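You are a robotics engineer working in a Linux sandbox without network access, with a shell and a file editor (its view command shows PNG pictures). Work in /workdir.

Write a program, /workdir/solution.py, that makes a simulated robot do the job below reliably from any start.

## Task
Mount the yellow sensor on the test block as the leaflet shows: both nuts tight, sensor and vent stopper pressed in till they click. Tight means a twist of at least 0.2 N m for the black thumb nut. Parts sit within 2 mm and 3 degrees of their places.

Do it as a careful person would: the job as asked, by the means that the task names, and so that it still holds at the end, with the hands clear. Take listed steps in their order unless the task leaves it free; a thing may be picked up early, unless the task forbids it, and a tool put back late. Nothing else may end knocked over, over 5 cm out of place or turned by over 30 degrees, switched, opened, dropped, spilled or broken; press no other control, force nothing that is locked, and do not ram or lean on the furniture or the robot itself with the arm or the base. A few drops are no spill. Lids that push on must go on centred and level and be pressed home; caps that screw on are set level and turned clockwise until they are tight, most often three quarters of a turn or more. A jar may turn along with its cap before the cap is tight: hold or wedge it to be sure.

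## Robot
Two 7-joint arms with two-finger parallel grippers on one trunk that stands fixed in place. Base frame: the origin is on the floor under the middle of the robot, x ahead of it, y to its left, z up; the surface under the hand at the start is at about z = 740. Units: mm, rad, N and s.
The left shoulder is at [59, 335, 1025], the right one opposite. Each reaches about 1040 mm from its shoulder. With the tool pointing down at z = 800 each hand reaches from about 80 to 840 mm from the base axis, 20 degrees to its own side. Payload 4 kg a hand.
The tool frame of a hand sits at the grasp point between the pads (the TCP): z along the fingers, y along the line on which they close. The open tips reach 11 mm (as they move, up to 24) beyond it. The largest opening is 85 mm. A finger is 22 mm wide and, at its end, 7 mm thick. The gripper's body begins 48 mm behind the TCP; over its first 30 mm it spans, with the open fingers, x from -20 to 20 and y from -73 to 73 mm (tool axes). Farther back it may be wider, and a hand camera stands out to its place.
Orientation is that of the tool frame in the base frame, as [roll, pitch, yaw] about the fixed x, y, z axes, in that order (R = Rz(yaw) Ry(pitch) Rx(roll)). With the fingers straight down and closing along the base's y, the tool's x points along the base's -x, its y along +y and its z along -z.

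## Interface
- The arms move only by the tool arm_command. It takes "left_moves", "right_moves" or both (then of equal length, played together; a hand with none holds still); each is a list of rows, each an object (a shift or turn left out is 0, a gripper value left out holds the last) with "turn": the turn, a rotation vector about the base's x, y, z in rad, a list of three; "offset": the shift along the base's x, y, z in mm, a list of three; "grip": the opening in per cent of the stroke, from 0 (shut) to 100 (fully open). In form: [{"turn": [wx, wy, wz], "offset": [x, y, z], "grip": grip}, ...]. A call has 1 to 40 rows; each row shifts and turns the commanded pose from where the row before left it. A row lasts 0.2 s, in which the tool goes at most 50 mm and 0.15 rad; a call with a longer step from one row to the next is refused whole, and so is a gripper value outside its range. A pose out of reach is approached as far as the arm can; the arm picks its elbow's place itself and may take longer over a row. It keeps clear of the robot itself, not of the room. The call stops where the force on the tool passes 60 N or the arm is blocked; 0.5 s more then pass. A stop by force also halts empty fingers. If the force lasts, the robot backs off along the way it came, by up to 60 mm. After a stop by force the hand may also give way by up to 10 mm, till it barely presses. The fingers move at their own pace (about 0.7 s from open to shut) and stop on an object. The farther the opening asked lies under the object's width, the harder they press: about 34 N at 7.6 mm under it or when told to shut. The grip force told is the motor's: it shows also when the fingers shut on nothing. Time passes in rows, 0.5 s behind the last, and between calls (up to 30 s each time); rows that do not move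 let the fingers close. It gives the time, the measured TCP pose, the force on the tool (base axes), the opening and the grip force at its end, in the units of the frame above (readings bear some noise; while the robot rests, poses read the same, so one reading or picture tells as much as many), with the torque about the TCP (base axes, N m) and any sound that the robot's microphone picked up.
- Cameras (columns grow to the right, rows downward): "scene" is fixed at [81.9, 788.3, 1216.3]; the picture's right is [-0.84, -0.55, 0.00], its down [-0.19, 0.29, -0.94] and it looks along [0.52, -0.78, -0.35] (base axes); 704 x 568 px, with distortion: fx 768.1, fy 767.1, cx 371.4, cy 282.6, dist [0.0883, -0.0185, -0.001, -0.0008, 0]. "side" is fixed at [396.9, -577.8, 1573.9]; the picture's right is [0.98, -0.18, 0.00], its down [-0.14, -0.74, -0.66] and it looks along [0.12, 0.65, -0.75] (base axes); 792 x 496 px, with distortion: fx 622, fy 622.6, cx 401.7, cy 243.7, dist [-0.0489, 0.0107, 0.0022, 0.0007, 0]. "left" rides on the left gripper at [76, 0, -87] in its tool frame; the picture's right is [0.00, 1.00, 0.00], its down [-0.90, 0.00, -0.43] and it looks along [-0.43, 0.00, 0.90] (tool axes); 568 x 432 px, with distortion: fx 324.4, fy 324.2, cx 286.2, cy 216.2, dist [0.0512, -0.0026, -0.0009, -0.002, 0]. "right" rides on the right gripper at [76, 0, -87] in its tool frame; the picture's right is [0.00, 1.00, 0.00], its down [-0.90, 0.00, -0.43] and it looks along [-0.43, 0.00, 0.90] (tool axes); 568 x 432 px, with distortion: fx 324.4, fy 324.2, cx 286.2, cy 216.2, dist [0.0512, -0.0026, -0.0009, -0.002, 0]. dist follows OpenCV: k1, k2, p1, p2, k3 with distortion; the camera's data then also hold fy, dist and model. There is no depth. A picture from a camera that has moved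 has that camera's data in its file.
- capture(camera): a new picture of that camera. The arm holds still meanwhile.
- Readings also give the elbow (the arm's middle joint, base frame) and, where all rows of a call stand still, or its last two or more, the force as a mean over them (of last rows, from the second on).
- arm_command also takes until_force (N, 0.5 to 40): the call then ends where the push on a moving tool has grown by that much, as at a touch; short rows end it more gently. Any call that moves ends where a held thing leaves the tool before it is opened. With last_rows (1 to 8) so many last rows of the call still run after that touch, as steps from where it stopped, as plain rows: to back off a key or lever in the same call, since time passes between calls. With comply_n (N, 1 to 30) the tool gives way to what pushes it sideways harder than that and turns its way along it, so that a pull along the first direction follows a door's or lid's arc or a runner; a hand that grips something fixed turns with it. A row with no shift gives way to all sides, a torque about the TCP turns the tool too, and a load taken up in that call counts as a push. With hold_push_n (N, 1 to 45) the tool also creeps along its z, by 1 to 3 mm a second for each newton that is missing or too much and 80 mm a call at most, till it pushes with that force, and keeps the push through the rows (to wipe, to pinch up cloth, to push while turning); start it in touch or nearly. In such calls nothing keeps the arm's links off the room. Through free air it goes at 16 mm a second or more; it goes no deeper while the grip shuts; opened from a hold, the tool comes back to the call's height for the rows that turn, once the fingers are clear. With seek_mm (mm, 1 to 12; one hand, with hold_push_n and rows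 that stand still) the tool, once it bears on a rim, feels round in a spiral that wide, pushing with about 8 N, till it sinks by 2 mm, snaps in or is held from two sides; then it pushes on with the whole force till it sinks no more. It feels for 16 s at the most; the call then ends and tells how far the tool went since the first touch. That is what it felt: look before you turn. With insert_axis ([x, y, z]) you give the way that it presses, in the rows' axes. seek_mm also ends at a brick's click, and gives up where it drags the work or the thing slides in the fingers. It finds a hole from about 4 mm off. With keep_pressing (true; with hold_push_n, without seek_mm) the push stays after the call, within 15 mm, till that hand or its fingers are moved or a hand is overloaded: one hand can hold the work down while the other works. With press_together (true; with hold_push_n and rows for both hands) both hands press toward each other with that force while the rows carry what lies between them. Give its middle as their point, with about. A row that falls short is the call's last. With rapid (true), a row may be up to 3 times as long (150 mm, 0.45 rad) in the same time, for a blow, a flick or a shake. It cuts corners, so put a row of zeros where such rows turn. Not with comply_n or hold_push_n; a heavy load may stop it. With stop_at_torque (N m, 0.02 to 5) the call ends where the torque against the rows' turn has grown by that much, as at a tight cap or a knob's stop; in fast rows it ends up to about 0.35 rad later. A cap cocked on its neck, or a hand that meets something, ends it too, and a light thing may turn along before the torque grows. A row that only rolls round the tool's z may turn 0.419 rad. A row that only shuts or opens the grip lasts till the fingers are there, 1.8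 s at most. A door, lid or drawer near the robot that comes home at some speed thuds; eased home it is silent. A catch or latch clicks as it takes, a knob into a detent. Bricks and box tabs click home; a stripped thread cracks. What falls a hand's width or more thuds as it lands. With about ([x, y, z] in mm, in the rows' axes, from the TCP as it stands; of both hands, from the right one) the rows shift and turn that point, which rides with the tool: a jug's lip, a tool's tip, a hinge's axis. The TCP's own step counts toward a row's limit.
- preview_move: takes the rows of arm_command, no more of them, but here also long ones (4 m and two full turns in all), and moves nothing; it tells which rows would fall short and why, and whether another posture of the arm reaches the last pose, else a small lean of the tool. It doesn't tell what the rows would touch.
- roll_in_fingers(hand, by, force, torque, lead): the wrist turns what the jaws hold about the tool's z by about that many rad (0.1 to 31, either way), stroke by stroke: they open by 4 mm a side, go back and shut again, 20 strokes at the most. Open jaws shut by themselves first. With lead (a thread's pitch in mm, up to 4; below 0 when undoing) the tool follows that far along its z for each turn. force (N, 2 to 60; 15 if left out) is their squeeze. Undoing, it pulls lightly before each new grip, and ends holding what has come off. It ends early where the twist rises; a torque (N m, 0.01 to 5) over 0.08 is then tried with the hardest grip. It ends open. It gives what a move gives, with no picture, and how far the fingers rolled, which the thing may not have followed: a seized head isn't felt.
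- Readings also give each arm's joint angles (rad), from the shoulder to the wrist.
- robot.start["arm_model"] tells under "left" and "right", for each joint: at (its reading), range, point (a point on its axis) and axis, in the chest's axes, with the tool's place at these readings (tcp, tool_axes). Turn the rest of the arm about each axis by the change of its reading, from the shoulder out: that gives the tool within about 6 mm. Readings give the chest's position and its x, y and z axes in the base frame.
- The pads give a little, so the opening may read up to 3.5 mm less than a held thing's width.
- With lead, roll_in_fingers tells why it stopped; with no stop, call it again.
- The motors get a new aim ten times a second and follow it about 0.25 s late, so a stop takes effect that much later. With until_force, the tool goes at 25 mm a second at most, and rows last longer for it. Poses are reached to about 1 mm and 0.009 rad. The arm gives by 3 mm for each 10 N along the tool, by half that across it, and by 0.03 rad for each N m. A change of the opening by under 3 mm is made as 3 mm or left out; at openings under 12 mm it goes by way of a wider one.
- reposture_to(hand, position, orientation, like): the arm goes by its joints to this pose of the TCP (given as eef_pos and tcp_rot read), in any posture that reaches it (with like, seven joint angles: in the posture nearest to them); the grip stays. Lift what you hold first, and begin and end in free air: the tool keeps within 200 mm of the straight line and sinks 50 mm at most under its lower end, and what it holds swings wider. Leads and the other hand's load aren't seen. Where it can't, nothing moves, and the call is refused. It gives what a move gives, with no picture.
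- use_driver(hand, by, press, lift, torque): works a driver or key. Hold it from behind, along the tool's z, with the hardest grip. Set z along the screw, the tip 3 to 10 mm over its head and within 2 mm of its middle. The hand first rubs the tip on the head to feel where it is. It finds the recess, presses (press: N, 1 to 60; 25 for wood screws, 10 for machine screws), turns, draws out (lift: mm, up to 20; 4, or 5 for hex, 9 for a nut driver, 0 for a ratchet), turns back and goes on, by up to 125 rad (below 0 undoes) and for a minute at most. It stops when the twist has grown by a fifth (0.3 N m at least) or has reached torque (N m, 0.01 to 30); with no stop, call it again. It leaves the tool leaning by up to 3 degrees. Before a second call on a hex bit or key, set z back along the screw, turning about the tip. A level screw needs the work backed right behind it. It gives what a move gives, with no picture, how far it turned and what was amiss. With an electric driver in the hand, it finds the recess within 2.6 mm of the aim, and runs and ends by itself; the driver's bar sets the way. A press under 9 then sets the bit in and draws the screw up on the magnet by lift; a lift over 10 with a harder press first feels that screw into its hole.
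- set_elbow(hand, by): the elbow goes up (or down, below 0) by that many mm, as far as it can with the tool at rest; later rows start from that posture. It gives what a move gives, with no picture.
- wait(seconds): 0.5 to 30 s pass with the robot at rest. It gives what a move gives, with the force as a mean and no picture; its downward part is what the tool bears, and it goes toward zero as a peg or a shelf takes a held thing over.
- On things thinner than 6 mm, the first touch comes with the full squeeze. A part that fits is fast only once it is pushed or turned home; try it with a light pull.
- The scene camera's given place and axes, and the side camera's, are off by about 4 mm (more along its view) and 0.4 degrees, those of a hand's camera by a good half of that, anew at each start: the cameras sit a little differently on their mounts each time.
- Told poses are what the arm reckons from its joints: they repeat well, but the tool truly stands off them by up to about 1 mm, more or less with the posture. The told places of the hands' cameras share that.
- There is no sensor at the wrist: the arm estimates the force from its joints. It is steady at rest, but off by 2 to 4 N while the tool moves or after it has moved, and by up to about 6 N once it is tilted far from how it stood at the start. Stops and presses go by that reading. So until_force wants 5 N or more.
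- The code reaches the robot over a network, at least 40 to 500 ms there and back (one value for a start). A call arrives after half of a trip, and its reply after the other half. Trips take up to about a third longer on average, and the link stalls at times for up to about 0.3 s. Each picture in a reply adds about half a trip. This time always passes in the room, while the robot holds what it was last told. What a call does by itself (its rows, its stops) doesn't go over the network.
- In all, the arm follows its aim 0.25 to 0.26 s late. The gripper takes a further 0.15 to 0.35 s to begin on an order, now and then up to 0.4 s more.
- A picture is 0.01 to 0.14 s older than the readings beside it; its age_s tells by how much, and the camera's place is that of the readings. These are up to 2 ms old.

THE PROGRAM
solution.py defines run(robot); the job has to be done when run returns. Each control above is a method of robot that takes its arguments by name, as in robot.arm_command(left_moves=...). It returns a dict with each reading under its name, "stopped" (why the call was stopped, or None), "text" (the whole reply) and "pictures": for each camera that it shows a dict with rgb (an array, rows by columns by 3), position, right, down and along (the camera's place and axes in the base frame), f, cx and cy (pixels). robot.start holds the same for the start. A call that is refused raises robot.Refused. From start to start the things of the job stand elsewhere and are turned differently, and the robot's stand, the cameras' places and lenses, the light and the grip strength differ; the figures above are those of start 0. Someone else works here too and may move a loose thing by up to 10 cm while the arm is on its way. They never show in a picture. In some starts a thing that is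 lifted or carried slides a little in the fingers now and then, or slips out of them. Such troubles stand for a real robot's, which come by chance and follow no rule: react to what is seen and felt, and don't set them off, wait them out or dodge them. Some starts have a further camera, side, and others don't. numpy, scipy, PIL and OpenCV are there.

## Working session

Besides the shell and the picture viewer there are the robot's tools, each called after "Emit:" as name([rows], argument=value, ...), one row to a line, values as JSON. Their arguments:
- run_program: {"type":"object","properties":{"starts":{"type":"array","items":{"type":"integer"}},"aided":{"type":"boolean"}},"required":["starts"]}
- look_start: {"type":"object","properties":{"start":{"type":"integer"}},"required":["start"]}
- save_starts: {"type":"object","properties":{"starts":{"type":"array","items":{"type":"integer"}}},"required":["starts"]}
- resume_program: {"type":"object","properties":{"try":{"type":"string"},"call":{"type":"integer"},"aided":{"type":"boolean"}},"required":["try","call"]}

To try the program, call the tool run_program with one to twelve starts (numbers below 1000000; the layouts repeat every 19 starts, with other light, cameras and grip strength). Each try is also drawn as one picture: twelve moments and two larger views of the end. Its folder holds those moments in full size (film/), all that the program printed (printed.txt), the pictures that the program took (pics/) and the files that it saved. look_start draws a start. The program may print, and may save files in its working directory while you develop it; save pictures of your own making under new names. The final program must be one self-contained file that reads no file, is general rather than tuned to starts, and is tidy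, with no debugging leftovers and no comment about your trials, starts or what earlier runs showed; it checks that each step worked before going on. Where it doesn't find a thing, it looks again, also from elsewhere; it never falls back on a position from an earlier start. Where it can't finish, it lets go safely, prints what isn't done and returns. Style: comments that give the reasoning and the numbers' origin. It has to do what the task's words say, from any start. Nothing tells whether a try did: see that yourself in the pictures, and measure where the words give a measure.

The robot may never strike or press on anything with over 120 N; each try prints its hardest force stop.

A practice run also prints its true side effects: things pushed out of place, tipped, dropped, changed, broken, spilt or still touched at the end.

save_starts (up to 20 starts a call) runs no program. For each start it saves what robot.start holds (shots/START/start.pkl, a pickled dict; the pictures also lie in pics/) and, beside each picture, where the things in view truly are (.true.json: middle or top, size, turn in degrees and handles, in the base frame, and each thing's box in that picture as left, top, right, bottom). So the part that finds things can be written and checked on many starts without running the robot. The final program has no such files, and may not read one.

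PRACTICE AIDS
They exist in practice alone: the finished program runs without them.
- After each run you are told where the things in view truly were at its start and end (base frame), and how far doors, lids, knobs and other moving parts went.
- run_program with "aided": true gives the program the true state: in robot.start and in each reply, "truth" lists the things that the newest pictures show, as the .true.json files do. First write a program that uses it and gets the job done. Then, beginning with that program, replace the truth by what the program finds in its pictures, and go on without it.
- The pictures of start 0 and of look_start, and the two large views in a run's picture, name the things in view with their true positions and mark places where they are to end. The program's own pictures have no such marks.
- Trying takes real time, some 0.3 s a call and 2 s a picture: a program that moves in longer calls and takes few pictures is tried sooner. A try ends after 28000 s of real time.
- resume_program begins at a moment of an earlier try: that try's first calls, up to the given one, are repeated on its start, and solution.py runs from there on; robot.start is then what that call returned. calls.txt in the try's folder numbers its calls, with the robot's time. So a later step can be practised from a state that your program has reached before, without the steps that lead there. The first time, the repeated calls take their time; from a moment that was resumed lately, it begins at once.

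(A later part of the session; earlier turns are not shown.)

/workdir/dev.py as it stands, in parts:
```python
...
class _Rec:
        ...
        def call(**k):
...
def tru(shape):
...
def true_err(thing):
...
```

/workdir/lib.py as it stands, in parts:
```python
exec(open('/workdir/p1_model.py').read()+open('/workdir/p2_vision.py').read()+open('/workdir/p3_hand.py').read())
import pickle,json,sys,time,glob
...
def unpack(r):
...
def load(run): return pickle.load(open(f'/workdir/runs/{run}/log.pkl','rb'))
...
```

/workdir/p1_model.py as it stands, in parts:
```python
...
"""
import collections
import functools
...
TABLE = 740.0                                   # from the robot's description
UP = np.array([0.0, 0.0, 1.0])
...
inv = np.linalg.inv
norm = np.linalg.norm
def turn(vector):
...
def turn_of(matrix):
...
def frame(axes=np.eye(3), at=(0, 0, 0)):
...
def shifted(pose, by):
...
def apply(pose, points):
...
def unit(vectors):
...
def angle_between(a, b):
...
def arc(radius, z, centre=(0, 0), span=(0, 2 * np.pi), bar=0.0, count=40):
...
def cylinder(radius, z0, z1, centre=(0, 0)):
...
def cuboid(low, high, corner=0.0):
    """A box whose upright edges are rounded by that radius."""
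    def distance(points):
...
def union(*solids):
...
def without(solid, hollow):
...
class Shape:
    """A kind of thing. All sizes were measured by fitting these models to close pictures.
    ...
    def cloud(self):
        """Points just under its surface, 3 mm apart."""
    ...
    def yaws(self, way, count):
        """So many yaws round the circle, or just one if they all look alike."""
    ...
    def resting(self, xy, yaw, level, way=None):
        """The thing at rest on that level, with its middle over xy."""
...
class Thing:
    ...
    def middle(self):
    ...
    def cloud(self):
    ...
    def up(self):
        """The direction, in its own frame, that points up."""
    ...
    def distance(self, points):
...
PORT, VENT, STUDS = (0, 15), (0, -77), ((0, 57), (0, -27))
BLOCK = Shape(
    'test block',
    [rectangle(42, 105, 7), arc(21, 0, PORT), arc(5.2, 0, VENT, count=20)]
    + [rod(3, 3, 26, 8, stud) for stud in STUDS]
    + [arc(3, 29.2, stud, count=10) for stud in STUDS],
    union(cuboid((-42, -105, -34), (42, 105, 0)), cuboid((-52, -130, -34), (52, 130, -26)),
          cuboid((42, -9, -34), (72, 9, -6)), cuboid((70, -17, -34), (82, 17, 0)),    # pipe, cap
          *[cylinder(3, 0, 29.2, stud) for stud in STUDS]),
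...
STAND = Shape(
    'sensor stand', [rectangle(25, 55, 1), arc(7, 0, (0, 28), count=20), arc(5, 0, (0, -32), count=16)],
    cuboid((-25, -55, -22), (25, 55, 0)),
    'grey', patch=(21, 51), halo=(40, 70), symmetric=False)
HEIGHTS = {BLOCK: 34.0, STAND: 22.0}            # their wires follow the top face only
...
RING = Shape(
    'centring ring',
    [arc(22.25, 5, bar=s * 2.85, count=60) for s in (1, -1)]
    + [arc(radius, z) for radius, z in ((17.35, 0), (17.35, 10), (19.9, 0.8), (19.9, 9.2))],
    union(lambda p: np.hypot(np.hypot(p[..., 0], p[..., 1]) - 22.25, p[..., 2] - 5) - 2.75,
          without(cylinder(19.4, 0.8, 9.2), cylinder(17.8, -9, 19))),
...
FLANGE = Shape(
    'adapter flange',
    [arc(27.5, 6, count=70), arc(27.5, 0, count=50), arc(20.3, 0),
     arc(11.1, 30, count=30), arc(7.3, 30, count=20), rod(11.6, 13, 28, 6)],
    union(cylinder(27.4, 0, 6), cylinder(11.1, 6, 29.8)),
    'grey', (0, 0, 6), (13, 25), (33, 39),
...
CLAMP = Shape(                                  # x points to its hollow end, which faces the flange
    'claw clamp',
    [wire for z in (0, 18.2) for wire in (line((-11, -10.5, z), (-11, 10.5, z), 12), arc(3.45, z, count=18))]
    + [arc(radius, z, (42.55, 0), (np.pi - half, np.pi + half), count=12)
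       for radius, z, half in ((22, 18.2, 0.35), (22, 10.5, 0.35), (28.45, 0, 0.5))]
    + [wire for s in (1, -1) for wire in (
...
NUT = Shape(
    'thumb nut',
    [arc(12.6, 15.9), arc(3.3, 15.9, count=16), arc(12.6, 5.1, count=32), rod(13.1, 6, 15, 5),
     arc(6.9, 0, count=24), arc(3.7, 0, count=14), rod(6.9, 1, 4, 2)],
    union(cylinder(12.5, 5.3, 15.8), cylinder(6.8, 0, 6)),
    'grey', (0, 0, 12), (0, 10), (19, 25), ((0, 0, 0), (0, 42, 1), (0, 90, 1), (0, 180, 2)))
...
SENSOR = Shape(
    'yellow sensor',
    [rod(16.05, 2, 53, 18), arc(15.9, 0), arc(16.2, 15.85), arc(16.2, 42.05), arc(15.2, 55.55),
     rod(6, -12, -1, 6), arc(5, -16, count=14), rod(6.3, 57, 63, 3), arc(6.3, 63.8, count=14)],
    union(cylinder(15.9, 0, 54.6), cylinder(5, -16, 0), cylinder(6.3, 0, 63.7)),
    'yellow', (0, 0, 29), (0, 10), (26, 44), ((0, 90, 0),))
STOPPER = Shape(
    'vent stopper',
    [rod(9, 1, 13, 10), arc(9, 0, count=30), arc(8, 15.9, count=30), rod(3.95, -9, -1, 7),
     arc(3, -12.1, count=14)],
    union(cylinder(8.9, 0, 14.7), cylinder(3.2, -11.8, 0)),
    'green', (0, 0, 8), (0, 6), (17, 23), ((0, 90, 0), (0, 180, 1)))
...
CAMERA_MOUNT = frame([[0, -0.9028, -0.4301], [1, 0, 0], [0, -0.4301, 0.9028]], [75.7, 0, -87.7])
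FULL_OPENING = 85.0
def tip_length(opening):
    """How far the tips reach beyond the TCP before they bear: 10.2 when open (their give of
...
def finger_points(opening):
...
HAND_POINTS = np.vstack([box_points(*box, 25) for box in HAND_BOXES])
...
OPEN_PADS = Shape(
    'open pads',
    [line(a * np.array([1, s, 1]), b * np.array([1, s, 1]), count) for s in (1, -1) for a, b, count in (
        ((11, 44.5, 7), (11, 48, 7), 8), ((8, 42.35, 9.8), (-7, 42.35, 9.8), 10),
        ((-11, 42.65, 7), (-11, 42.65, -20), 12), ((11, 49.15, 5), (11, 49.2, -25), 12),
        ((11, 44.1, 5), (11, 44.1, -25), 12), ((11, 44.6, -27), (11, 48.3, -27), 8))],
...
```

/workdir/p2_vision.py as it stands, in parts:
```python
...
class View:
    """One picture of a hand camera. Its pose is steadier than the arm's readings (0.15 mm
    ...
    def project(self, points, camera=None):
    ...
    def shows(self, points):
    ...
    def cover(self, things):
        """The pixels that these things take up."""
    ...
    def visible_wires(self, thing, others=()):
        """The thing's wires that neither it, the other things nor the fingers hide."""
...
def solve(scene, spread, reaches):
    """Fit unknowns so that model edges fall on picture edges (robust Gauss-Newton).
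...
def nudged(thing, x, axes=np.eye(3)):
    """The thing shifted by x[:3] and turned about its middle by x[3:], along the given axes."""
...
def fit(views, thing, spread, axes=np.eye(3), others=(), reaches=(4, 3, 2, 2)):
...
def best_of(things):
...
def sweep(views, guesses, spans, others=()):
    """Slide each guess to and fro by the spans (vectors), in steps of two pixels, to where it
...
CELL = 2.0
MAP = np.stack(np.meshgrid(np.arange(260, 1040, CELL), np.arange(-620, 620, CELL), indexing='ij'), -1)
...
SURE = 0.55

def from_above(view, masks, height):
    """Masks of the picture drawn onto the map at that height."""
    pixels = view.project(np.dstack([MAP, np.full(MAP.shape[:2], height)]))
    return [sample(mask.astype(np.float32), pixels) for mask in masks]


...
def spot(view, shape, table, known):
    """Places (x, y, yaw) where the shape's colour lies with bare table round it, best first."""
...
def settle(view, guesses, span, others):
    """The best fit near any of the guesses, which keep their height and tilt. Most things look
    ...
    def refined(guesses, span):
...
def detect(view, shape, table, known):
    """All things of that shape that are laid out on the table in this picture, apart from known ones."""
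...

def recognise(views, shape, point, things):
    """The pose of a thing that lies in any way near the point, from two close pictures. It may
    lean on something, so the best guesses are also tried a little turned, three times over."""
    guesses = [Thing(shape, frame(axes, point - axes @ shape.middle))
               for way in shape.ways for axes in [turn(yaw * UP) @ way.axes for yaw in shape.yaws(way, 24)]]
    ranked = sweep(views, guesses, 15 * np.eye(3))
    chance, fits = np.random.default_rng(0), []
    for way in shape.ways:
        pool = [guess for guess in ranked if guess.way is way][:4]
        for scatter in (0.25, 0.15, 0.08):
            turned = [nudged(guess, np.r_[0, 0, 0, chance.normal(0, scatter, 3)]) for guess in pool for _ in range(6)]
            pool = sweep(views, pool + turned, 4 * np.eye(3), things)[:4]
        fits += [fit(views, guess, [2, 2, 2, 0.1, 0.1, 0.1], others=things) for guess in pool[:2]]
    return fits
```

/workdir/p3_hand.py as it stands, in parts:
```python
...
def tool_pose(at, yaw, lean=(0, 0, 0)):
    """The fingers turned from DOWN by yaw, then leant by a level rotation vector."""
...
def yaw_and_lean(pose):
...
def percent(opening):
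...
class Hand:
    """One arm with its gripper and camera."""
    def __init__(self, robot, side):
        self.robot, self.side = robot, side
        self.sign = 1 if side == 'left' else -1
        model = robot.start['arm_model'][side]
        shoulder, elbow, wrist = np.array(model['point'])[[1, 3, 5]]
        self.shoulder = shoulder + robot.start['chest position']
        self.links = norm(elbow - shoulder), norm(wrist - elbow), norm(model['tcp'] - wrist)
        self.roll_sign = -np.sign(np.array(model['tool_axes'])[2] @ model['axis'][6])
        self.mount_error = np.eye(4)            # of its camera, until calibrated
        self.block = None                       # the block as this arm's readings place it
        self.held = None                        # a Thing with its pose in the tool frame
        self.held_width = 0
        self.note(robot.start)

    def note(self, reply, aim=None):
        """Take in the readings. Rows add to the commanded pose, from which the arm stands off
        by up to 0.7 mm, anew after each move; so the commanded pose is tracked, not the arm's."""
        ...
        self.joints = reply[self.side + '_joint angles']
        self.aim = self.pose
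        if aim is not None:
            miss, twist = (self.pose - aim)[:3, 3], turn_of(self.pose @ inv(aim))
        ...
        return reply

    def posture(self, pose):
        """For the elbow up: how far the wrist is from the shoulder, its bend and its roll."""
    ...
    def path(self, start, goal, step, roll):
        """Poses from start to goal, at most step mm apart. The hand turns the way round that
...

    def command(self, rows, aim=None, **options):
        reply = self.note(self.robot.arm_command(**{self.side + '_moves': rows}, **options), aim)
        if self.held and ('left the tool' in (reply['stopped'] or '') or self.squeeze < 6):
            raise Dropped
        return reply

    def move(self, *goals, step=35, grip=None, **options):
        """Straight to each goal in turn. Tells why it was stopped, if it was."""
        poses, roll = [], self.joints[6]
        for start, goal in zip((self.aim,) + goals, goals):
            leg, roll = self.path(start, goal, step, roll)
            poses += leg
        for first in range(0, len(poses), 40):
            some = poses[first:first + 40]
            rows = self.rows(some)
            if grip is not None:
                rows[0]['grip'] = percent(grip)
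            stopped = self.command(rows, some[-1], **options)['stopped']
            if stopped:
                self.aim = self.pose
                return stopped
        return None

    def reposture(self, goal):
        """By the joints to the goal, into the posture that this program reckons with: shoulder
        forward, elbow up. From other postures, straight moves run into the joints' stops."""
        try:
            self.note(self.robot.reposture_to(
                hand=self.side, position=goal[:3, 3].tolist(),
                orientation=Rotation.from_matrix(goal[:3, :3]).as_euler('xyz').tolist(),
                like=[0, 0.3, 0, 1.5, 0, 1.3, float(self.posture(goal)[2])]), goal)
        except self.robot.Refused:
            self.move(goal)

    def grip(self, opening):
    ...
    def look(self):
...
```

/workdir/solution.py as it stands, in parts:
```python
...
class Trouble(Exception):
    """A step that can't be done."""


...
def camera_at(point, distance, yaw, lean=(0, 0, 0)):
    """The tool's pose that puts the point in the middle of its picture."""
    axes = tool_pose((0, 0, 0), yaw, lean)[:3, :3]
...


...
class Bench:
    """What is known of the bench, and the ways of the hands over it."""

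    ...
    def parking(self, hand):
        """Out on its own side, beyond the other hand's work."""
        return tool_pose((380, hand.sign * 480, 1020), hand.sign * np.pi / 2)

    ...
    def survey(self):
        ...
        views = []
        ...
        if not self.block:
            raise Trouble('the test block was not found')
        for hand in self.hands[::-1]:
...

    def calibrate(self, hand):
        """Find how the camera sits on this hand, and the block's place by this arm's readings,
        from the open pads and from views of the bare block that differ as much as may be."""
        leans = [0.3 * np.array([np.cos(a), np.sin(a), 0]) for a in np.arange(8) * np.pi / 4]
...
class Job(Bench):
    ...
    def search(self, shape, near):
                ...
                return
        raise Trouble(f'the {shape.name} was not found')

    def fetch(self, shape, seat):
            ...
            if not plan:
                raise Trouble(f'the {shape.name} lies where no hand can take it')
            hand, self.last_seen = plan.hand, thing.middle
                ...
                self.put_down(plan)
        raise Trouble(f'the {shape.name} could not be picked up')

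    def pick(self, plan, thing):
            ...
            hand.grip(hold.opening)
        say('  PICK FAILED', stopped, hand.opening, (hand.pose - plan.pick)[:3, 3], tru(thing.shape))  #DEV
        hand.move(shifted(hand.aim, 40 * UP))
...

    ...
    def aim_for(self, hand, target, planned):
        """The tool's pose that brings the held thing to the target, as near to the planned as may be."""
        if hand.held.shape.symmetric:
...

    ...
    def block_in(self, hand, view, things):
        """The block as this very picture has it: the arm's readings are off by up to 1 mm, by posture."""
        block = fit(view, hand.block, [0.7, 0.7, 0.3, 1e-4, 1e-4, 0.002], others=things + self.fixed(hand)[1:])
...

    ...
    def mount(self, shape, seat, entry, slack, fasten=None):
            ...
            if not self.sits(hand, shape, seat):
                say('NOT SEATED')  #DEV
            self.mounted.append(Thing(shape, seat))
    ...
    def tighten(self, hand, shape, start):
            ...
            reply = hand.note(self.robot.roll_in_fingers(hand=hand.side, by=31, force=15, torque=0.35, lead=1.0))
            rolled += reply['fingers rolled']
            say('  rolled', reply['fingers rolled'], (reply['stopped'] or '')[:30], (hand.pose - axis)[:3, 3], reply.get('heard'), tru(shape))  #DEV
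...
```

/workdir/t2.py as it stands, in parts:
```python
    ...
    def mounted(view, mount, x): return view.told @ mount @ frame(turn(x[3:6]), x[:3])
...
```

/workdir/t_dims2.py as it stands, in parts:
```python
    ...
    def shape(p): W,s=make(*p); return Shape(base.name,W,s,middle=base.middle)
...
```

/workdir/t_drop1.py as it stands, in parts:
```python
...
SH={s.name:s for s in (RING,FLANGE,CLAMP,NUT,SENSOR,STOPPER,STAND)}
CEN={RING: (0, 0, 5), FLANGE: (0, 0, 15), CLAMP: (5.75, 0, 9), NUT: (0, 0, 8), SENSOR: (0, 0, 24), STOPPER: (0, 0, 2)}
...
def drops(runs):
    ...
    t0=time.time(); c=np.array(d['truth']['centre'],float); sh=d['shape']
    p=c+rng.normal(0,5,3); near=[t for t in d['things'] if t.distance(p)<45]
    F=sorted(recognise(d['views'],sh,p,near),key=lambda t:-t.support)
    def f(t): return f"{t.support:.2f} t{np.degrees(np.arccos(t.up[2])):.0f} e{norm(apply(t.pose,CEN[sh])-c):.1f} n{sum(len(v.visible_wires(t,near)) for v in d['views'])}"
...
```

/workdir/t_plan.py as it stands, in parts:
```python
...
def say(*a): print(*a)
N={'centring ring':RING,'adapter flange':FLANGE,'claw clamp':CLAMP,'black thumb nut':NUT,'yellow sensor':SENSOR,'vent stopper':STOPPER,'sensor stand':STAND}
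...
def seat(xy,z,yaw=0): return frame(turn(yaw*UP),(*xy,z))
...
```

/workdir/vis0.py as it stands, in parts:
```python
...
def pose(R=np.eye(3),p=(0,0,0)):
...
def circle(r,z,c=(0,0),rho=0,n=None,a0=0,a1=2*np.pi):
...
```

```bash
cd /workdir && python3 - <<'EOF'
s=open('p2_vision.py').read()
a=s.index('def recognise(')
s=s[:a]+'''def steadied(thing):
    """The thing set exactly in its way of resting, if it is within 6 degrees of that.
    A round one is first spun about its axis till its y is level, as in all its ways."""
    if thing.shape.symmetric:
        thing = nudged(thing, [0, 0, 0, 0, 0, np.arctan2(-thing.up[1], -thing.up[0])], thing.pose[:3, :3])
    upward = thing.pose[:3, :3] @ thing.way.axes[2]
    return nudged(thing, np.r_[0, 0, 0, np.cross(upward, UP)]) if angle_between(upward, UP) < 0.1 else thing


def recognise(views, shape, point, table, things):
    """A thing that lies anyhow within 15 mm of the point, from two close pictures, or None.

    It may rest in one of its ways or lean on something. The best guesses near each way are
    improved by trial, lest a look-alike (the thing upside down, say) crowd out the true pose.
    """
    chance = np.random.default_rng(0)
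    turns = [turn(yaw * UP) @ way.axes for way in shape.ways for yaw in shape.yaws(way, 24)]
    turns += list(Rotation.from_quat(chance.normal(size=(100 if shape.symmetric else 300, 4))).as_matrix())
    ranked = sweep(views, [steadied(Thing(shape, frame(axes, point - axes @ shape.middle))) for axes in turns],
                   15 * np.eye(3))
    fits = []
    for way in shape.ways:
        pool = [guess for guess in ranked if guess.way is way][:4]
        for scatter in (0.25, 0.15, 0.08):
            turned = [nudged(guess, np.r_[0, 0, 0, chance.normal(0, scatter, 3)]) for guess in pool for _ in range(6)]
            pool = sweep(views, pool + turned, 4 * np.eye(3), things)[:4]
        fits += [fit(views, guess, [2, 2, 2, 0.1, 0.1, 0.1], others=things) for guess in pool[:2]]
    fits = [thing for thing in fits if thing.support > 0.5 and thing.bottom > table - 2.5
            and all(np.mean(other.distance(thing.cloud) < -1) < 0.03 for other in things)]
    if not fits:
        return None
    # The pose that explains the most edges wins; a wrong one gets a support of about 0.4 for nothing.
    best = max(fits, key=lambda thing: (thing.support - 0.4) * sum(len(view.visible_wires(thing, things)) for view in views))
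    return Thing(shape, steadied(best).pose, best.support)
'''
open('p2_vision.py','w').write(s)
s=open('t_drop1.py').read()
a=s.index('    F=sorted(')
s=s[:a]+'''    t=recognise(d['views'],sh,p,d['fixed'][0].pose[2,3]-34,near)
    print(d['run'][9:],d['name'][-5:],d['truth']['tilt'],'|',t and f"{t.support:.2f} t{np.degrees(np.arccos(np.clip(t.up[2],-1,1))):.0f} e{norm(apply(t.pose,CEN[sh])-c):.1f} b{t.bottom-d['fixed'][0].pose[2,3]+34:.1f}",f'{time.time()-t0:.0f}s')
'''
open('t_drop1.py','w').write(s)
EOF
(python3 t_drop1.py 1 3 4 > /tmp/a.txt 2>&1 & python3 t_drop1.py 8 10 16 > /tmp/b.txt 2>&1; wait); cat /tmp/a.txt /tmp/b.txt | paste - -
```

```text
1 clamp 90 | 0.82 t90 e1.9 b32.1 30s	1 clamp 0 | 0.92 t0 e1.1 b33.9 35s
1 b nut 128 | 0.60 t126 e0.8 b-0.2 8s	1 b nut 90 | 0.72 t90 e1.8 b-0.6 6s
1 ensor 90 | 0.69 t90 e1.6 b0.2 6s	3 clamp 0 | 0.90 t0 e0.7 b33.8 30s
3 clamp 180 | 0.82 t180 e1.4 b0.5 26s	3 b nut 90 | 0.66 t90 e1.1 b-0.9 8s
3 b nut 180 | 0.52 t169 e1.5 b32.4 7s	3 opper 180 | 0.75 t180 e0.7 b-0.4 3s
3 ensor 90 | 0.73 t90 e1.0 b-0.2 6s	4 clamp 64 | 0.86 t65 e1.8 b44.5 23s
4 b nut 180 | 0.71 t180 e1.5 b0.1 4s	4 opper 91 | 0.62 t90 e1.9 b-0.6 4s
4 ensor 90 | 0.76 t90 e2.5 b-0.3 6s	8 clamp 67 | 0.88 t65 e1.7 b44.1 25s
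8 clamp 0 | 0.89 t0 e1.9 b33.3 24s	8 b nut 180 | 0.73 t180 e2.1 b-0.1 7s
8 ensor 90 | 0.71 t90 e1.0 b-0.7 7s	10 clamp 146 | 0.52 t51 e5.3 b2.7 20s
10 clamp 90 | 0.82 t90 e0.8 b-0.1 18s	10 b nut 0 | None 7s
10 opper 91 | 0.58 t90 e1.3 b0.2 5s	10 ensor 90 | 0.71 t90 e1.9 b-0.5 7s
16 clamp 0 | 0.88 t0 e1.3 b34.0 26s	16 clamp 0 | 0.89 t0 e1.1 b33.5 24s
16 b nut 180 | 0.70 t180 e1.2 b0.1 5s	16 b nut 0 | 0.79 t0 e2.0 b52.2 7s
16 ensor 90 | 0.69 t90 e1.6 b0.1 6s	
```

```bash
cd /workdir && cat > t_drop2.py <<'EOF'
from t_drop1 import *
import t_drop1 as T
for d in drops(['020_start3','020_start10']):
    if (d['run'][9:],d['name'][-3:],d['truth']['tilt']) not in (('3','nut',180),('10','amp',146)): continue
    c=np.array(d['truth']['centre'],float); sh=d['shape']; rng=np.random.default_rng(1)
    for k in range(3):
        p=c+rng.normal(0,5,3); near=[t for t in d['fixed'] if t.distance(p)<45]; F=[]
        def fit2(*a,**k): r=fit(*a,**k); F.append(r); return r
        T.fit=fit2
        t=recognise(d['views'],sh,p,d['fixed'][0].pose[2,3]-34,near)
        print((p-c).round(),*[f"{t.support:.2f} t{np.degrees(np.arccos(t.up[2])):.0f} e{norm(apply(t.pose,CEN[sh])-c):.1f};" for t in F])
EOF
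python3 t_drop2.py
```

```text
[2. 4. 2.] 0.67 t1 e3.9; 0.67 t1 e3.9; 0.67 t1 e3.9; 0.67 t1 e3.9; 0.39 t90 e5.4; 0.41 t91 e5.1; 0.73 t178 e1.2; 0.52 t178 e1.3;
[-7.  5.  2.] 0.67 t1 e3.9; 0.67 t1 e3.9; 0.53 t30 e3.8; 0.49 t29 e3.4; 0.43 t89 e3.8; 0.39 t86 e4.3; 0.55 t177 e3.8; 0.44 t168 e5.2;
[-3.  3.  2.] 0.67 t1 e3.9; 0.68 t1 e3.9; 0.47 t36 e4.1; 0.47 t36 e3.9; 0.41 t92 e5.3; 0.41 t93 e5.3; 0.60 t179 e3.4; 0.69 t178 e1.1;
[2. 4. 2.] 0.61 t40 e2.5; 0.66 t36 e1.7; 0.65 t36 e1.7; 0.66 t36 e1.7; 0.49 t59 e7.3; 0.49 t59 e7.6; 0.77 t145 e1.9; 0.77 t145 e1.8; 0.46 t50 e5.2; 0.46 t50 e5.2; 0.44 t127 e6.4; 0.48 t121 e7.9;
[-7.  5.  2.] 0.61 t40 e2.5; 0.66 t36 e1.7; 0.62 t31 e1.3; 0.62 t31 e1.3; 0.44 t60 e7.6; 0.49 t61 e3.0; 0.77 t145 e1.8; 0.77 t145 e1.8; 0.46 t59 e7.8; 0.46 t59 e7.8; 0.48 t121 e7.9; 0.48 t121 e7.9;
[-3.  3.  2.] 0.56 t17 e4.0; 0.62 t31 e1.3; 0.62 t31 e1.3; 0.66 t36 e1.7; 0.49 t59 e7.3; 0.49 t59 e7.3; 0.77 t145 e1.9; 0.77 t145 e1.8; 0.40 t91 e9.6; 0.39 t73 e15.8; 0.44 t127 e6.4; 0.49 t121 e7.9;
```

```bash
cd /workdir && python3 - <<'EOF'
s=open('p2_vision.py').read()
s=s.replace('''        pool = [guess for guess in ranked if guess.way is way][:4]
        for scatter''','''        pool = [guess for guess in ranked if guess.way is way][:4]
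        level = [guess for guess in ranked if guess.up @ way.axes[2] > 0.9999][:2]
        for scatter''')
s=s.replace('''for guess in pool[:2]]
    fits = [thing''','''
                 for guess in pool + sweep(views, level, 3 * np.eye(3), things)]
    fits = [thing''').replace("others=things) \n","others=things)\n")
s=s.replace("100 if shape.symmetric else 300","80 if shape.symmetric else 240")
open('p2_vision.py','w').write(s)
EOF
sed -i "s/near=\[t for t in d\['things'\]/near=[t for t in d['fixed']/" t_drop1.py
(python3 t_drop1.py 1 3 4 > /tmp/a.txt 2>&1 & python3 t_drop1.py 8 10 16 > /tmp/b.txt 2>&1; wait); cat /tmp/a.txt /tmp/b.txt | paste - - -;  python3 t_drop2.py | head -3
```

```text
1 clamp 90 | 0.85 t90 e1.1 b34.2 35s	1 clamp 0 | 0.92 t0 e1.1 b33.9 35s	1 b nut 128 | 0.60 t126 e0.8 b-0.2 10s
1 b nut 90 | 0.72 t90 e1.8 b-0.6 10s	1 ensor 90 | 0.68 t90 e1.6 b0.2 9s	3 clamp 0 | 0.91 t0 e0.7 b33.8 36s
3 clamp 180 | 0.82 t180 e1.4 b0.5 28s	3 b nut 90 | 0.66 t90 e1.0 b-0.9 8s	3 b nut 180 | 0.73 t180 e1.1 b34.4 9s
3 opper 180 | 0.75 t180 e0.7 b-0.4 5s	3 ensor 90 | 0.72 t90 e1.0 b-0.2 7s	4 clamp 64 | 0.87 t65 e1.8 b44.5 32s
4 b nut 180 | 0.70 t180 e1.5 b0.1 7s	4 opper 91 | 0.62 t90 e1.8 b-0.6 5s	4 ensor 90 | 0.76 t90 e2.5 b-0.2 7s
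8 clamp 67 | 0.82 t65 e3.2 b45.8 35s	8 clamp 0 | 0.89 t0 e1.8 b33.4 35s	8 b nut 180 | 0.73 t180 e2.1 b-0.1 7s
8 ensor 90 | 0.71 t90 e1.0 b-0.7 9s	10 clamp 146 | 0.77 t145 e1.9 b-0.7 27s	10 clamp 90 | 0.82 t90 e0.8 b-0.1 29s
10 b nut 0 | 0.58 t0 e1.6 b-0.3 8s	10 opper 91 | 0.59 t90 e1.3 b0.2 7s	10 ensor 90 | 0.71 t90 e1.9 b-0.5 9s
16 clamp 0 | 0.88 t0 e1.3 b34.0 35s	16 clamp 0 | 0.89 t0 e1.1 b33.5 25s	16 b nut 180 | 0.70 t180 e1.2 b0.1 7s
16 b nut 0 | 0.79 t0 e2.0 b52.2 7s	16 ensor 90 | 0.69 t90 e1.6 b0.1 8s	
[2. 4. 2.] 0.67 t1 e3.9; 0.67 t1 e3.9; 0.67 t1 e3.9; 0.67 t1 e3.9; 0.67 t1 e3.9; 0.67 t1 e3.9; 0.67 t1 e3.9; 0.67 t1 e3.9; 0.67 t1 e3.9; 0.47 t40 e4.9; 0.51 t31 e4.2; 0.39 t91 e5.2; 0.39 t86 e5.6; 0.39 t89 e5.3; 0.42 t89 e3.8; 0.42 t90 e5.5; 0.40 t90 e5.1; 0.51 t178 e1.9; 0.59 t179 e3.2; 0.57 t177 e0.8; 0.67 t179 e1.1; 0.60 t179 e3.7;
[-7.  5.  2.] 0.67 t1 e3.9; 0.67 t1 e3.9; 0.68 t1 e3.9; 0.67 t1 e3.9; 0.67 t1 e3.9; 0.48 t32 e2.5; 0.53 t30 e3.6; 0.50 t29 e3.8; 0.51 t30 e3.8; 0.47 t39 e4.8; 0.44 t36 e4.6; 0.43 t89 e3.8; 0.43 t85 e3.7; 0.41 t86 e4.2; 0.43 t84 e3.7; 0.43 t89 e3.8; 0.39 t86 e4.2; 0.60 t180 e3.3; 0.60 t179 e3.3; 0.73 t178 e1.2; 0.59 t179 e3.1; 0.60 t179 e3.4;
[-3.  3.  2.] 0.67 t1 e3.9; 0.67 t2 e3.9; 0.68 t1 e3.9; 0.67 t1 e3.9; 0.67 t1 e3.9; 0.47 t36 e3.7; 0.48 t38 e4.5; 0.51 t29 e3.5; 0.48 t38 e4.3; 0.47 t40 e4.9; 0.54 t31 e4.1; 0.38 t89 e5.2; 0.39 t91 e5.1; 0.40 t85 e5.5; 0.39 t85 e5.5; 0.40 t90 e5.1; 0.42 t90 e5.5; 0.59 t179 e3.1; 0.60 t179 e3.4; 0.72 t180 e1.2; 0.59 t179 e3.4; 0.60 t179 e3.3;
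```

```bash
cd /workdir && python3 - <<'EOF'
s=open('p2_vision.py').read()
a=s.index("    fits = []\n    for way in shape.ways:"); b=s.index("    fits = [thing for thing in fits if thing.support > 0.5")
s=s[:a]+'''    def refined(guesses):
        return [fit(views, guess, [2, 2, 2, 0.1, 0.1, 0.1], others=things) for guess in guesses]

    fits = []
    for way in shape.ways:
        pool = [guess for guess in ranked if guess.way is way][:4]
        for scatter in (0.25, 0.15, 0.08):
            turned = [nudged(guess, np.r_[0, 0, 0, chance.normal(0, scatter, 3)]) for guess in pool for _ in range(6)]
            pool = sweep(views, pool + turned, 4 * np.eye(3), things)[:4]
        best = best_of(refined(pool + [guess for guess in ranked if guess.up @ way.axes[2] > 0.999][:2]))
        fits += [best] + refined([nudged(best, [0, 0, z, 0, 0, 0]) for z in (-4, -2, 2, 4)])
'''+s[b:]
s=s.replace("                   15 * np.eye(3))\n    def refined","                   15 * np.eye(3))\n\n    def refined")
s+='''

def changes(view, before, shape, table, known):
    """Places where something of the shape's colour, other than the known things, has turned up
    since an earlier picture from the same pose. The arm repeats a pose to about two pixels."""
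    new, old = (np.log(cv2.GaussianBlur(picture.rgb, (0, 0), 1.0) + 4) for picture in (view, before))
    new -= np.median(new - old)
    shown = (view.clear > 0) & ~view.cover(known[1:]) & view.colours[shape.colour]
    near = np.ones((5, 5), np.uint8)
    differs = np.maximum(new - cv2.dilate(old, near), cv2.erode(old, near) - new).max(2) > 0.15
    patches = cv2.morphologyEx((shown & (differs | before.colours['table'])).astype(np.uint8), cv2.MORPH_OPEN, None)
    _, labels, stats, _ = cv2.connectedComponentsWithStats(cv2.dilate(patches, near))
    # Things lie on the table or on the block: see where the middle of each patch would be.
    grid = np.dstack([MAP, np.full(MAP.shape[:2], table + shape.middle[2])]).reshape(-1, 3)
    return patches
'''
open('p2_vision.py','w').write(s)
EOF
cat > t_drop3.py <<'EOF'
from t_drop1 import *
BLOB = Shape('blob', [arc(25, 0)], cylinder(22, -12, 16)); SH['blob']=BLOB
ims=[]
for d in drops(['020_start1','020_start16']):
    n0,n1,h=d['wide'][0]; L=d['L']
    b,v=[View(unpack(L[n][2])['pictures'][h],85,d['mounts'][h]) for n in (n0,n1)]
    p=changes(v,b,d['shape'],740,d['things'])
    im=(255*(v.rgb[...,::-1]/255)**.7).astype(np.uint8); im[cv2.morphologyEx(p,cv2.MORPH_GRADIENT,None)>0]=(255,0,255)
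    cv2.circle(im,tuple(v.project(np.array(d['truth']['centre'],float)).astype(int).tolist()),30,(0,255,255),1); cv2.putText(im,d['name'],(5,20),0,.6,(0,255,255),1); ims.append(im)
ims=[i for k,i in enumerate(ims) if k in (0,2,3,4,7,8)]
cv2.imwrite('v/ch.png',np.vstack([np.hstack(ims[k:k+3]) for k in (0,3)]))
EOF
python3 t_drop3.py
```

```text
(no output)
```

View /workdir/v/ch.png

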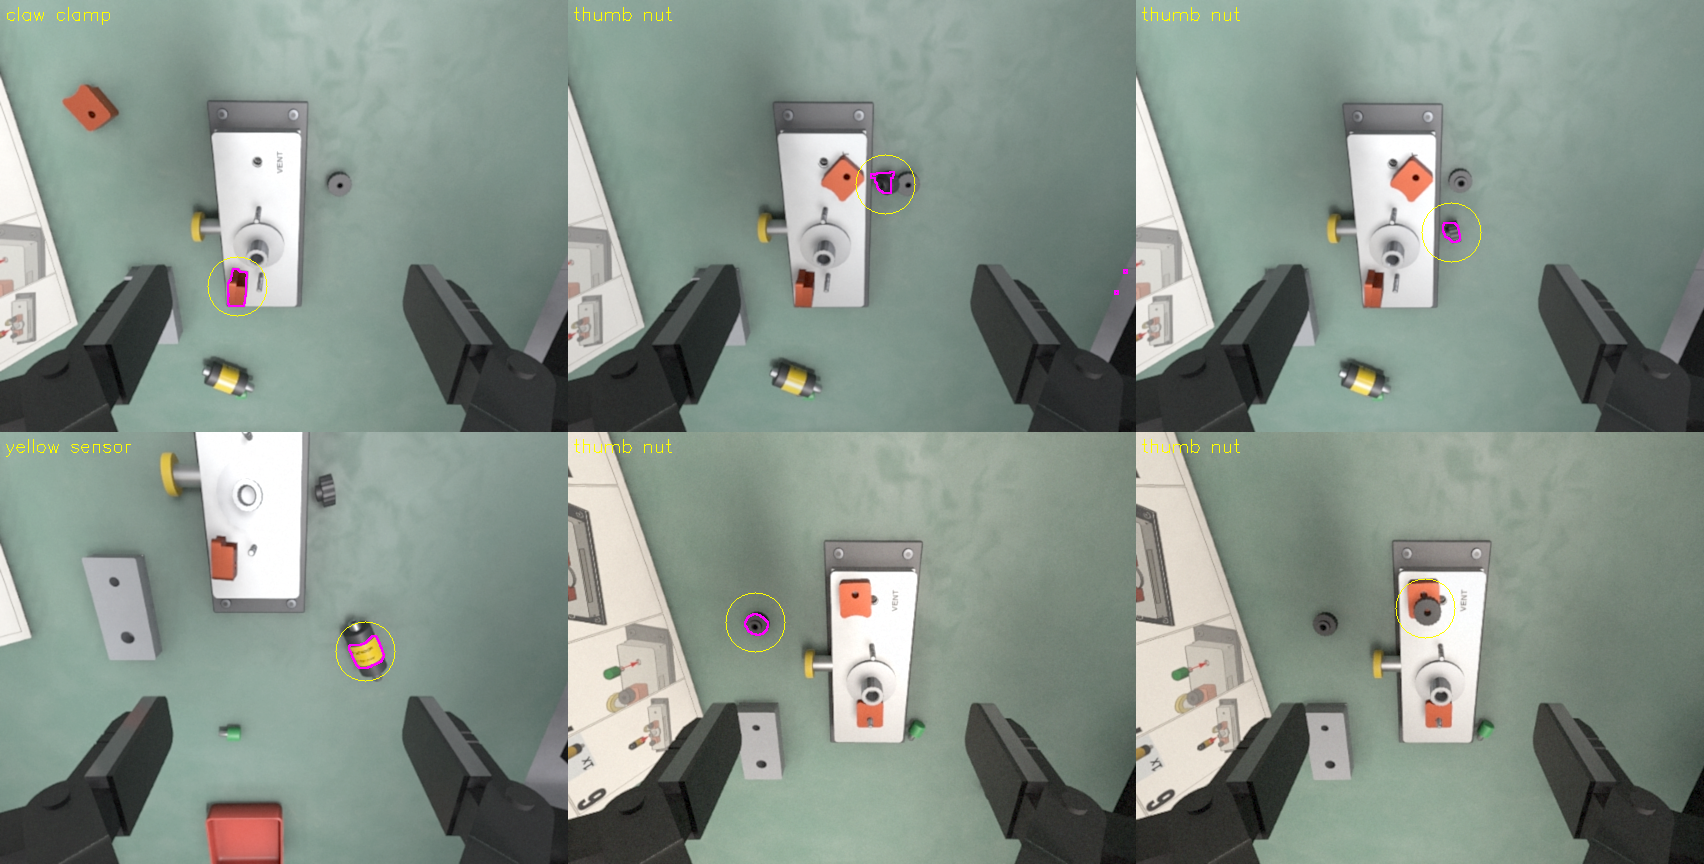

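```bash
cd /workdir && python3 - <<'EOF'
import pickle,glob,numpy as np,re,collections
C=collections.Counter(); H=collections.Counter()
for run in sorted(glob.glob('runs/01[56]_*')+glob.glob('runs/020_*')):
    L=pickle.load(open(run+'/log.pkl','rb'))
    E={h:np.array([r[h+'_elbow'] for n,k,r in L if h+'_elbow' in r]) for h in ('left','right')}
    print(run[5:],*[(h[0],E[h][:,2].min().round(),E[h][-1,2].round()) for h in E],end='; ')
    for n,k,r in L:
        if r.get('stopped'): C[re.sub(r'[-\d.]+','N',r['stopped'])[:170]]+=1
        if r.get('heard'): H[str(r['heard'])]+=1
        for l in r.get('text','').split('\n'):
            if 'reach' in l or 'short' in l: C['T:'+re.sub(r'[-\d.]+','N',l)[:170]]+=1
print()
for k,v in C.most_common(25): print(v,k)
print(H)
EOF
```

```text
015_start0 ('l', np.float64(1127.0), np.float64(1432.0)) ('r', np.float64(1193.0), np.float64(1441.0)); 015_start1 ('l', np.float64(1220.0), np.float64(1440.0)) ('r', np.float64(1210.0), np.float64(1440.0)); 015_start2 ('l', np.float64(1018.0), np.float64(1439.0)) ('r', np.float64(1123.0), np.float64(1441.0)); 015_start3 ('l', np.float64(1276.0), np.float64(1441.0)) ('r', np.float64(1275.0), np.float64(1440.0)); 016_start10 ('l', np.float64(1175.0), np.float64(1437.0)) ('r', np.float64(1254.0), np.float64(1441.0)); 016_start11 ('l', np.float64(1087.0), np.float64(1442.0)) ('r', np.float64(1142.0), np.float64(1438.0)); 016_start12 ('l', np.float64(1133.0), np.float64(1325.0)) ('r', np.float64(1185.0), np.float64(1418.0)); 016_start3 ('l', np.float64(1077.0), np.float64(1440.0)) ('r', np.float64(1153.0), np.float64(1441.0)); 016_start4 ('l', np.float64(1174.0), np.float64(1441.0)) ('r', np.float64(1177.0), np.float64(1441.0)); 016_start5 ('l', np.float64(1095.0), np.float64(1180.0)) ('r', np.float64(1184.0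), np.float64(1441.0)); 016_start6 ('l', np.float64(1072.0), np.float64(1440.0)) ('r', np.float64(1167.0), np.float64(1440.0)); 016_start7 ('l', np.float64(1129.0), np.float64(1441.0)) ('r', np.float64(1068.0), np.float64(1438.0)); 016_start8 ('l', np.float64(1214.0), np.float64(1441.0)) ('r', np.float64(1187.0), np.float64(1440.0)); 016_start9 ('l', np.float64(1232.0), np.float64(1441.0)) ('r', np.float64(1208.0), np.float64(1441.0)); 020_start1 ('l', np.float64(1151.0), np.float64(1339.0)) ('r', np.float64(1208.0), np.float64(1441.0)); 020_start10 ('l', np.float64(1199.0), np.float64(1288.0)) ('r', np.float64(1126.0), np.float64(1441.0)); 020_start16 ('l', np.float64(1188.0), np.float64(1370.0)) ('r', np.float64(1191.0), np.float64(1441.0)); 020_start3 ('l', np.float64(1186.0), np.float64(1254.0)) ('r', np.float64(1114.0), np.float64(1439.0)); 020_start4 ('l', np.float64(1131.0), np.float64(1201.0)) ('r', np.float64(1144.0), np.float64(1431.0)); 020_start8 ('l', np.float64(1157.0), np.float64(1441.0)) ('r', np.float64(1137.0), np.float64(1357.0)); 
30 stopped in row N (left hand): the force on the tool changed by as much as was asked; the commanded pose now lies on the row's line, as far along as the tool got
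26 the twist at the wrist rose to the torque asked for
21 stopped in row N (right hand): the force on the tool changed by as much as was asked; the commanded pose now lies on the row's line, as far along as the tool got
13 stopped in row N (right hand): it sank and bears again, or is held from two sides; the commanded pose is now the measured one
12 stopped in row N (left hand): it sank and bears again, or is held from two sides; the commanded pose is now the measured one
11 T:left hand out of reach, approached as far as the arm can: row N (row N: joint N at its end (N is at the shoulder); short by N mm and N rad)
8 stopped in row N (left hand): the held thing left the tool; the commanded pose is now the measured one
1 stopped in row N (right hand): the held thing left the tool; the commanded pose is now the measured one
Counter({'snap': 12})
```

```bash
cd /workdir && python3 - <<'EOF'
s=open('p1_model.py').read()
s=s.replace('''    union(cuboid((-42, -105, -34), (42, 105, 0)), cuboid((-52, -130, -34), (52, 130, -26)),
''','''    union(without(cuboid((-42, -105, -34), (42, 105, 0)),
                  union(cylinder(20.5, -6, 9, PORT), cylinder(4.5, -14, 9, VENT))),
          cuboid((-52, -130, -34), (52, 130, -26)),                                   # foot plate
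''')
s=s.replace("    union(cylinder(27.4, 0, 6), cylinder(11.1, 6, 29.8)),","    without(union(cylinder(27.4, 0, 6), cylinder(11.1, 5, 29.8)), cylinder(6.5, 12, 39)),")
open('p1_model.py','w').write(s)

s=open('p2_vision.py').read()
s=s.replace('''    """Masks of the picture drawn onto the map at that height."""
    pixels = view.project(np.dstack([MAP, np.full(MAP.shape[:2], height)]))
''','''    """Masks of the picture drawn onto the map at that height (one for all cells, or one for each)."""
    pixels = view.project(map_at(height))
''')
s=s.replace('''def from_above(''','''def map_at(height):
    return np.dstack([MAP, np.broadcast_to(height, MAP.shape[:2])])


def from_above(''')
a=s.index('def changes(')
s=s[:a]+'''def changes(view, before, shape, block, known):
    """Points at which the shape's colour has turned up, other than on known things, since an
    earlier picture from the same pose. The arm repeats a pose to within two pixels."""
    new, old = (np.log(cv2.GaussianBlur(picture.rgb, (0, 0), 1.0) + 4) for picture in (view, before))
    new -= np.median(new - old)
    near = np.ones((5, 5), np.uint8)
    differs = np.maximum(new - cv2.dilate(old, near), cv2.erode(old, near) - new).max(2) > 0.15
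    alike = [thing for thing in known if thing.shape is shape or (shape.colour == 'grey' and thing.shape is not CLAMP)]
    fresh = (differs | before.colours['table']) & view.colours[shape.colour] & (view.clear > 0) & ~view.cover(alike)
    # A part's middle is about 10 over the table; on the block it may also lie on other parts.
    heights = np.where(block.distance(map_at(block.middle[2] - 16)) < 0, block.middle[2] + 16, block.bottom + 10)
    patches = cv2.morphologyEx((from_above(view, [fresh], heights)[0] > 0.5).astype(np.uint8),
                               cv2.MORPH_CLOSE, np.ones((3, 3), np.uint8))
    count, labels = cv2.connectedComponents(patches)
    # The smallest part, the stopper, shows about 200 mm2 of its colour.
    return [map_at(heights)[labels == k].mean(0) for k in range(1, count) if (labels == k).sum() * CELL ** 2 > 80]
'''
open('p2_vision.py','w').write(s)

s=open('p3_hand.py').read()
s=s.replace('''        self.held_width = 0
''','''        self.heard_click = False
''')
s=s.replace('''        self.aim = self.pose
        if aim is not None:''','''        self.heard_click |= 'snap' in str(reply.get('heard'))
        self.aim = self.pose
        if aim is not None:''')
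a=s.index('    def command(self'); b=s.index('    def reposture(')
s=s[:a]+'''    def command(self, rows, aim=None, **options):
        reply = self.note(self.robot.arm_command(**{self.side + '_moves': rows}, **options), aim)
        # Holding, the fingers press with 16 N or more; they tell 0 once the thing is gone.
        if self.held and ('left the tool' in (reply['stopped'] or '') or self.squeeze < 6):
            raise Dropped
        return reply

    def move(self, *goals, step=35, grip=None, **options):
        """Straight to each goal in turn. Tells whether it got to the last one."""
        poses, roll = [], self.joints[6]
        for start, goal in zip((self.aim,) + goals, goals):
            leg, roll = self.path(start, goal, step, roll)
            poses += leg
        for first in range(0, len(poses), 40):
            some = poses[first:first + 40]
            rows = self.rows(some)
            if grip is not None:
                rows[0]['grip'] = percent(grip)
            if self.command(rows, some[-1], **options)['stopped']:
                self.aim = self.pose
                return False
        return norm((self.pose - goals[-1])[:3, 3]) < 3 and norm(turn_of(self.pose @ inv(goals[-1]))) < 0.03

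    def lower(self, goal, step=2):
        """Straight down to the goal or to the first touch: 8 N is twice the error of the force
        reading, and less than a push fit needs. Tells by how much it is over the goal."""
        if not self.move(goal, step=step, until_force=8):
            self.aim = shifted(goal, (self.pose - goal)[2, 3] * UP)     # the commanded pose stays on its line
        return (self.pose - goal)[2, 3]

    def rise(self, height, step=10):
        self.move(shifted(self.aim, height * UP), step=step)

'''+s[b:]
open('p3_hand.py','w').write(s)
EOF
cat > p4_bench.py <<'EOF'


# ---------------------------------------------------------------------------- holds

# Where the pads close on a thing, in its own frame: along which axis, how wide it is there, the
# point between them, how far the tips should reach beyond that point, and a cost for choosing.
# The first grip of each thing leaves it free to go into its seat. The others are for things that
# lie in a tight spot or the wrong way up.
Grip = collections.namedtuple('Grip', 'axis width middle depth cost')
X, Y, Z = np.eye(3)
GRIPS = {RING: [Grip(Y, 50.6, (0, 0, 5), 3.5, 0)],
         FLANGE: [Grip(Y, 22.8, (0, 0, 22), 9, 0), Grip(Y, 55, (0, 0, 3), 8, 0.7)],
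         CLAMP: [Grip(Y, 30, (3, 0, 12), 8, 0), Grip(Z, 18.2, (2, 0, 9.1), 9, 0.3), Grip(X, 33.7, (5.9, 0, 13), 9, 0.9)],
         NUT: [Grip(Y, 25.6, (0, 0, 11), 6, 0), Grip(Y, 25.6, (0, 0, 8), 6, 0.3)],
         SENSOR: [Grip(Y, 32, (0, 0, 31), 9, 0), Grip(Z, 79.7, (0, 0, 24), 12, 0.7)],
         STOPPER: [Grip(Y, 17.8, (0, 0, 10), 7.5, 0), Grip(Y, 17.8, (0, 0, 4), 6, 0.3), Grip(Z, 28, (0, 0, 2), 7, 0.7)]}
# pose is the thing's in the tool frame; points are those of the open hand.
Hold = collections.namedtuple('Hold', 'cost pose width opening points suits_seat')


def hand_points(opening):
    return np.vstack([finger_points(opening), HAND_POINTS])


@functools.lru_cache(maxsize=None)
def holds(shape, *ups):
    """The ways to hold a thing, cheapest first, that keep the hand off the surface under it and
    lean by 60 degrees at most. ups are its upward directions (in its own frame) where it is
    picked up and, if it is to be turned over, where it is put down."""
    ups, found = np.array(ups), []
    # The tips stay 1.5 over the surface; a thing that is turned over may fall the last 3 mm.
    floors = np.array([1.5 - shape.depth(up) - 3 * (up @ ups[0] < 0.9) for up in ups])
    spins_freely = shape.symmetric and np.abs(ups[:, 2]).min() > 0.99
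    for grip in GRIPS[shape]:
        first = grip is GRIPS[shape][0]
        opening = min(grip.width + 8, FULL_OPENING)
        points = hand_points(opening)
        for side, pitch, roll in itertools.product((1,) if spins_freely else (1, -1), np.arange(48) * np.pi / 24,
                                                   (0, 0.14, -0.14) if shape.lying and first else (0,)):
            square = np.array([np.roll(grip.axis, -1), side * grip.axis, side * np.roll(grip.axis, 1)]).T
            axes = turn(roll * Z) @ square @ turn(pitch * Y)
            slopes = ups @ axes
            if slopes[:, 2].max() > -0.48:
                continue
            for aside in (0, 3, -3, 6, -6):     # off the pads' middle
                sag = 10 * np.abs(slopes[:, 0]) - aside * slopes[:, 0] + (opening / 2 + 7) * np.abs(slopes[:, 1])
                depth = min(grip.depth, *(ups @ grip.middle - floors - sag) / -slopes[:, 2])
                tool = frame(axes, grip.middle + axes @ [aside, 0, depth - tip_length(grip.width)])
                body = apply(tool, points)
                if depth < 2 or shape.solid(body).min() < 2 or (body[points[:, 2] < -25] @ ups.T < floors + 5).any():
                    continue
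                # Upright things are set in place straight. A lying one is taken with a lean toward
                # its top, so that the hand is at least 30 degrees over the level, camera up, when it stands.
                straight = axes[2, 2] < -0.45 and axes[2, 0] > 0 if shape.lying else axes[2, 2] < -0.999
                cost = grip.cost + np.arccos(np.minimum(-slopes[:, 2], 1)).mean() + 2 * abs(roll) + abs(aside) / 15 \
                    + 0.6 * (1 - depth / grip.depth)
                found.append(Hold(cost, inv(tool), grip.width, opening, points, straight and first and roll == aside == 0))
    return sorted(found, key=lambda hold: hold.cost)


def holds_for(shape, *ups):
    return holds(shape, *[tuple(up.round(3)) for up in ups])


# ---------------------------------------------------------------------------- the bench

class Trouble(Exception):
    """A step that can't be done."""


WANTED = {STAND: 1, SENSOR: 1, RING: 1, FLANGE: 1, CLAMP: 2, STOPPER: 1, NUT: 2}     # from the leaflet
MOUNT_SLACK = [1.5, 1.5, 2.6, 0.004, 0.004, 0.004]      # a good half of 4 mm and 0.4 degrees
OPEN_HAND = hand_points(FULL_OPENING)
# A hand takes the thing with a hold at the pose pick, and lets go of it at the pose place.
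# stage is the thing as it will then rest on the table, or None if it goes to its seat.
Plan = collections.namedtuple('Plan', 'cost hand hold thing pick place stage', defaults=[None] * 4)
RELAY = 1.5         # the cost of putting a thing down on the way; a pose at the arm's limit costs 1


def cheapest(options):
    return sorted(options, key=lambda option: option[0])


def camera_at(point, distance, yaw, lean=(0, 0, 0)):
    """The tool's pose that puts the point in the middle of its picture."""
    axes = tool_pose((0, 0, 0), yaw, lean)[:3, :3]
    return frame(axes, point - axes @ apply(CAMERA_MOUNT, (0, 0, distance)))


def remounted(mount, x):
    return mount @ frame(turn(x[3:6]), x[:3])


def mount_from_pads(views):
    """How the camera sits on its hand, from where the open pads show in its pictures. Their edges
    lie close together, so the fit is begun from many guesses; the right one gets over 0.9."""
    fits = []
    for guess in sorted(itertools.product((-4, -2, 0, 2, 4), (-4, -2, 0, 2, 4), (-6, -3, 0, 3, 6)), key=norm):
        x, support = solve(lambda x: [(view, view.told @ remounted(frame(at=guess), x), Thing(OPEN_PADS, view.tool), ())
                                      for view in views], MOUNT_SLACK, (8, 6, 4, 2))
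        fits.append((-support, remounted(frame(at=guess), x)))
        if support > 0.85:
            break
    return cheapest(fits)[0][1]


class Bench:
    """What is known of the bench, and the ways of the hands over it."""

    def __init__(self, robot):
        self.robot = robot
        self.hands = [Hand(robot, side) for side in ('left', 'right')]
        self.block = None
        self.loose = []
        self.mounted = []                       # on the block, with poses in the block's frame
        self.first_views = []                   # (hand, view) from before anything was touched
        self.bare = np.zeros(MAP.shape[:2], bool)
        self.seen = np.zeros(MAP.shape[:2], bool)
        self.clutter = np.zeros(MAP.shape[:2])  # the height of whatever else stands there

    def block_of(self, hand):
        return hand.block or self.block

    def table(self, hand):
        return self.block_of(hand).bottom if self.block else TABLE

    def fixed(self, hand):
        """The block and what is mounted on it."""
        block = self.block_of(hand)
        return [block] + [Thing(thing.shape, block.pose @ thing.pose) for thing in self.mounted] if block else []

    def count(self, shape):
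        return sum(thing.shape is shape for thing in self.loose + self.mounted)

    def clutter_at(self, points):
        cells = np.clip(((points[:, :2] - MAP[0, 0]) / CELL).astype(int), 0, np.array(MAP.shape[:2]) - 1)
        return self.clutter[cells[:, 0], cells[:, 1]]

    def clearance(self, hand, pose, points, things):
        """The least gap between these points of the hand and the things, the clutter and (tips aside) the table."""
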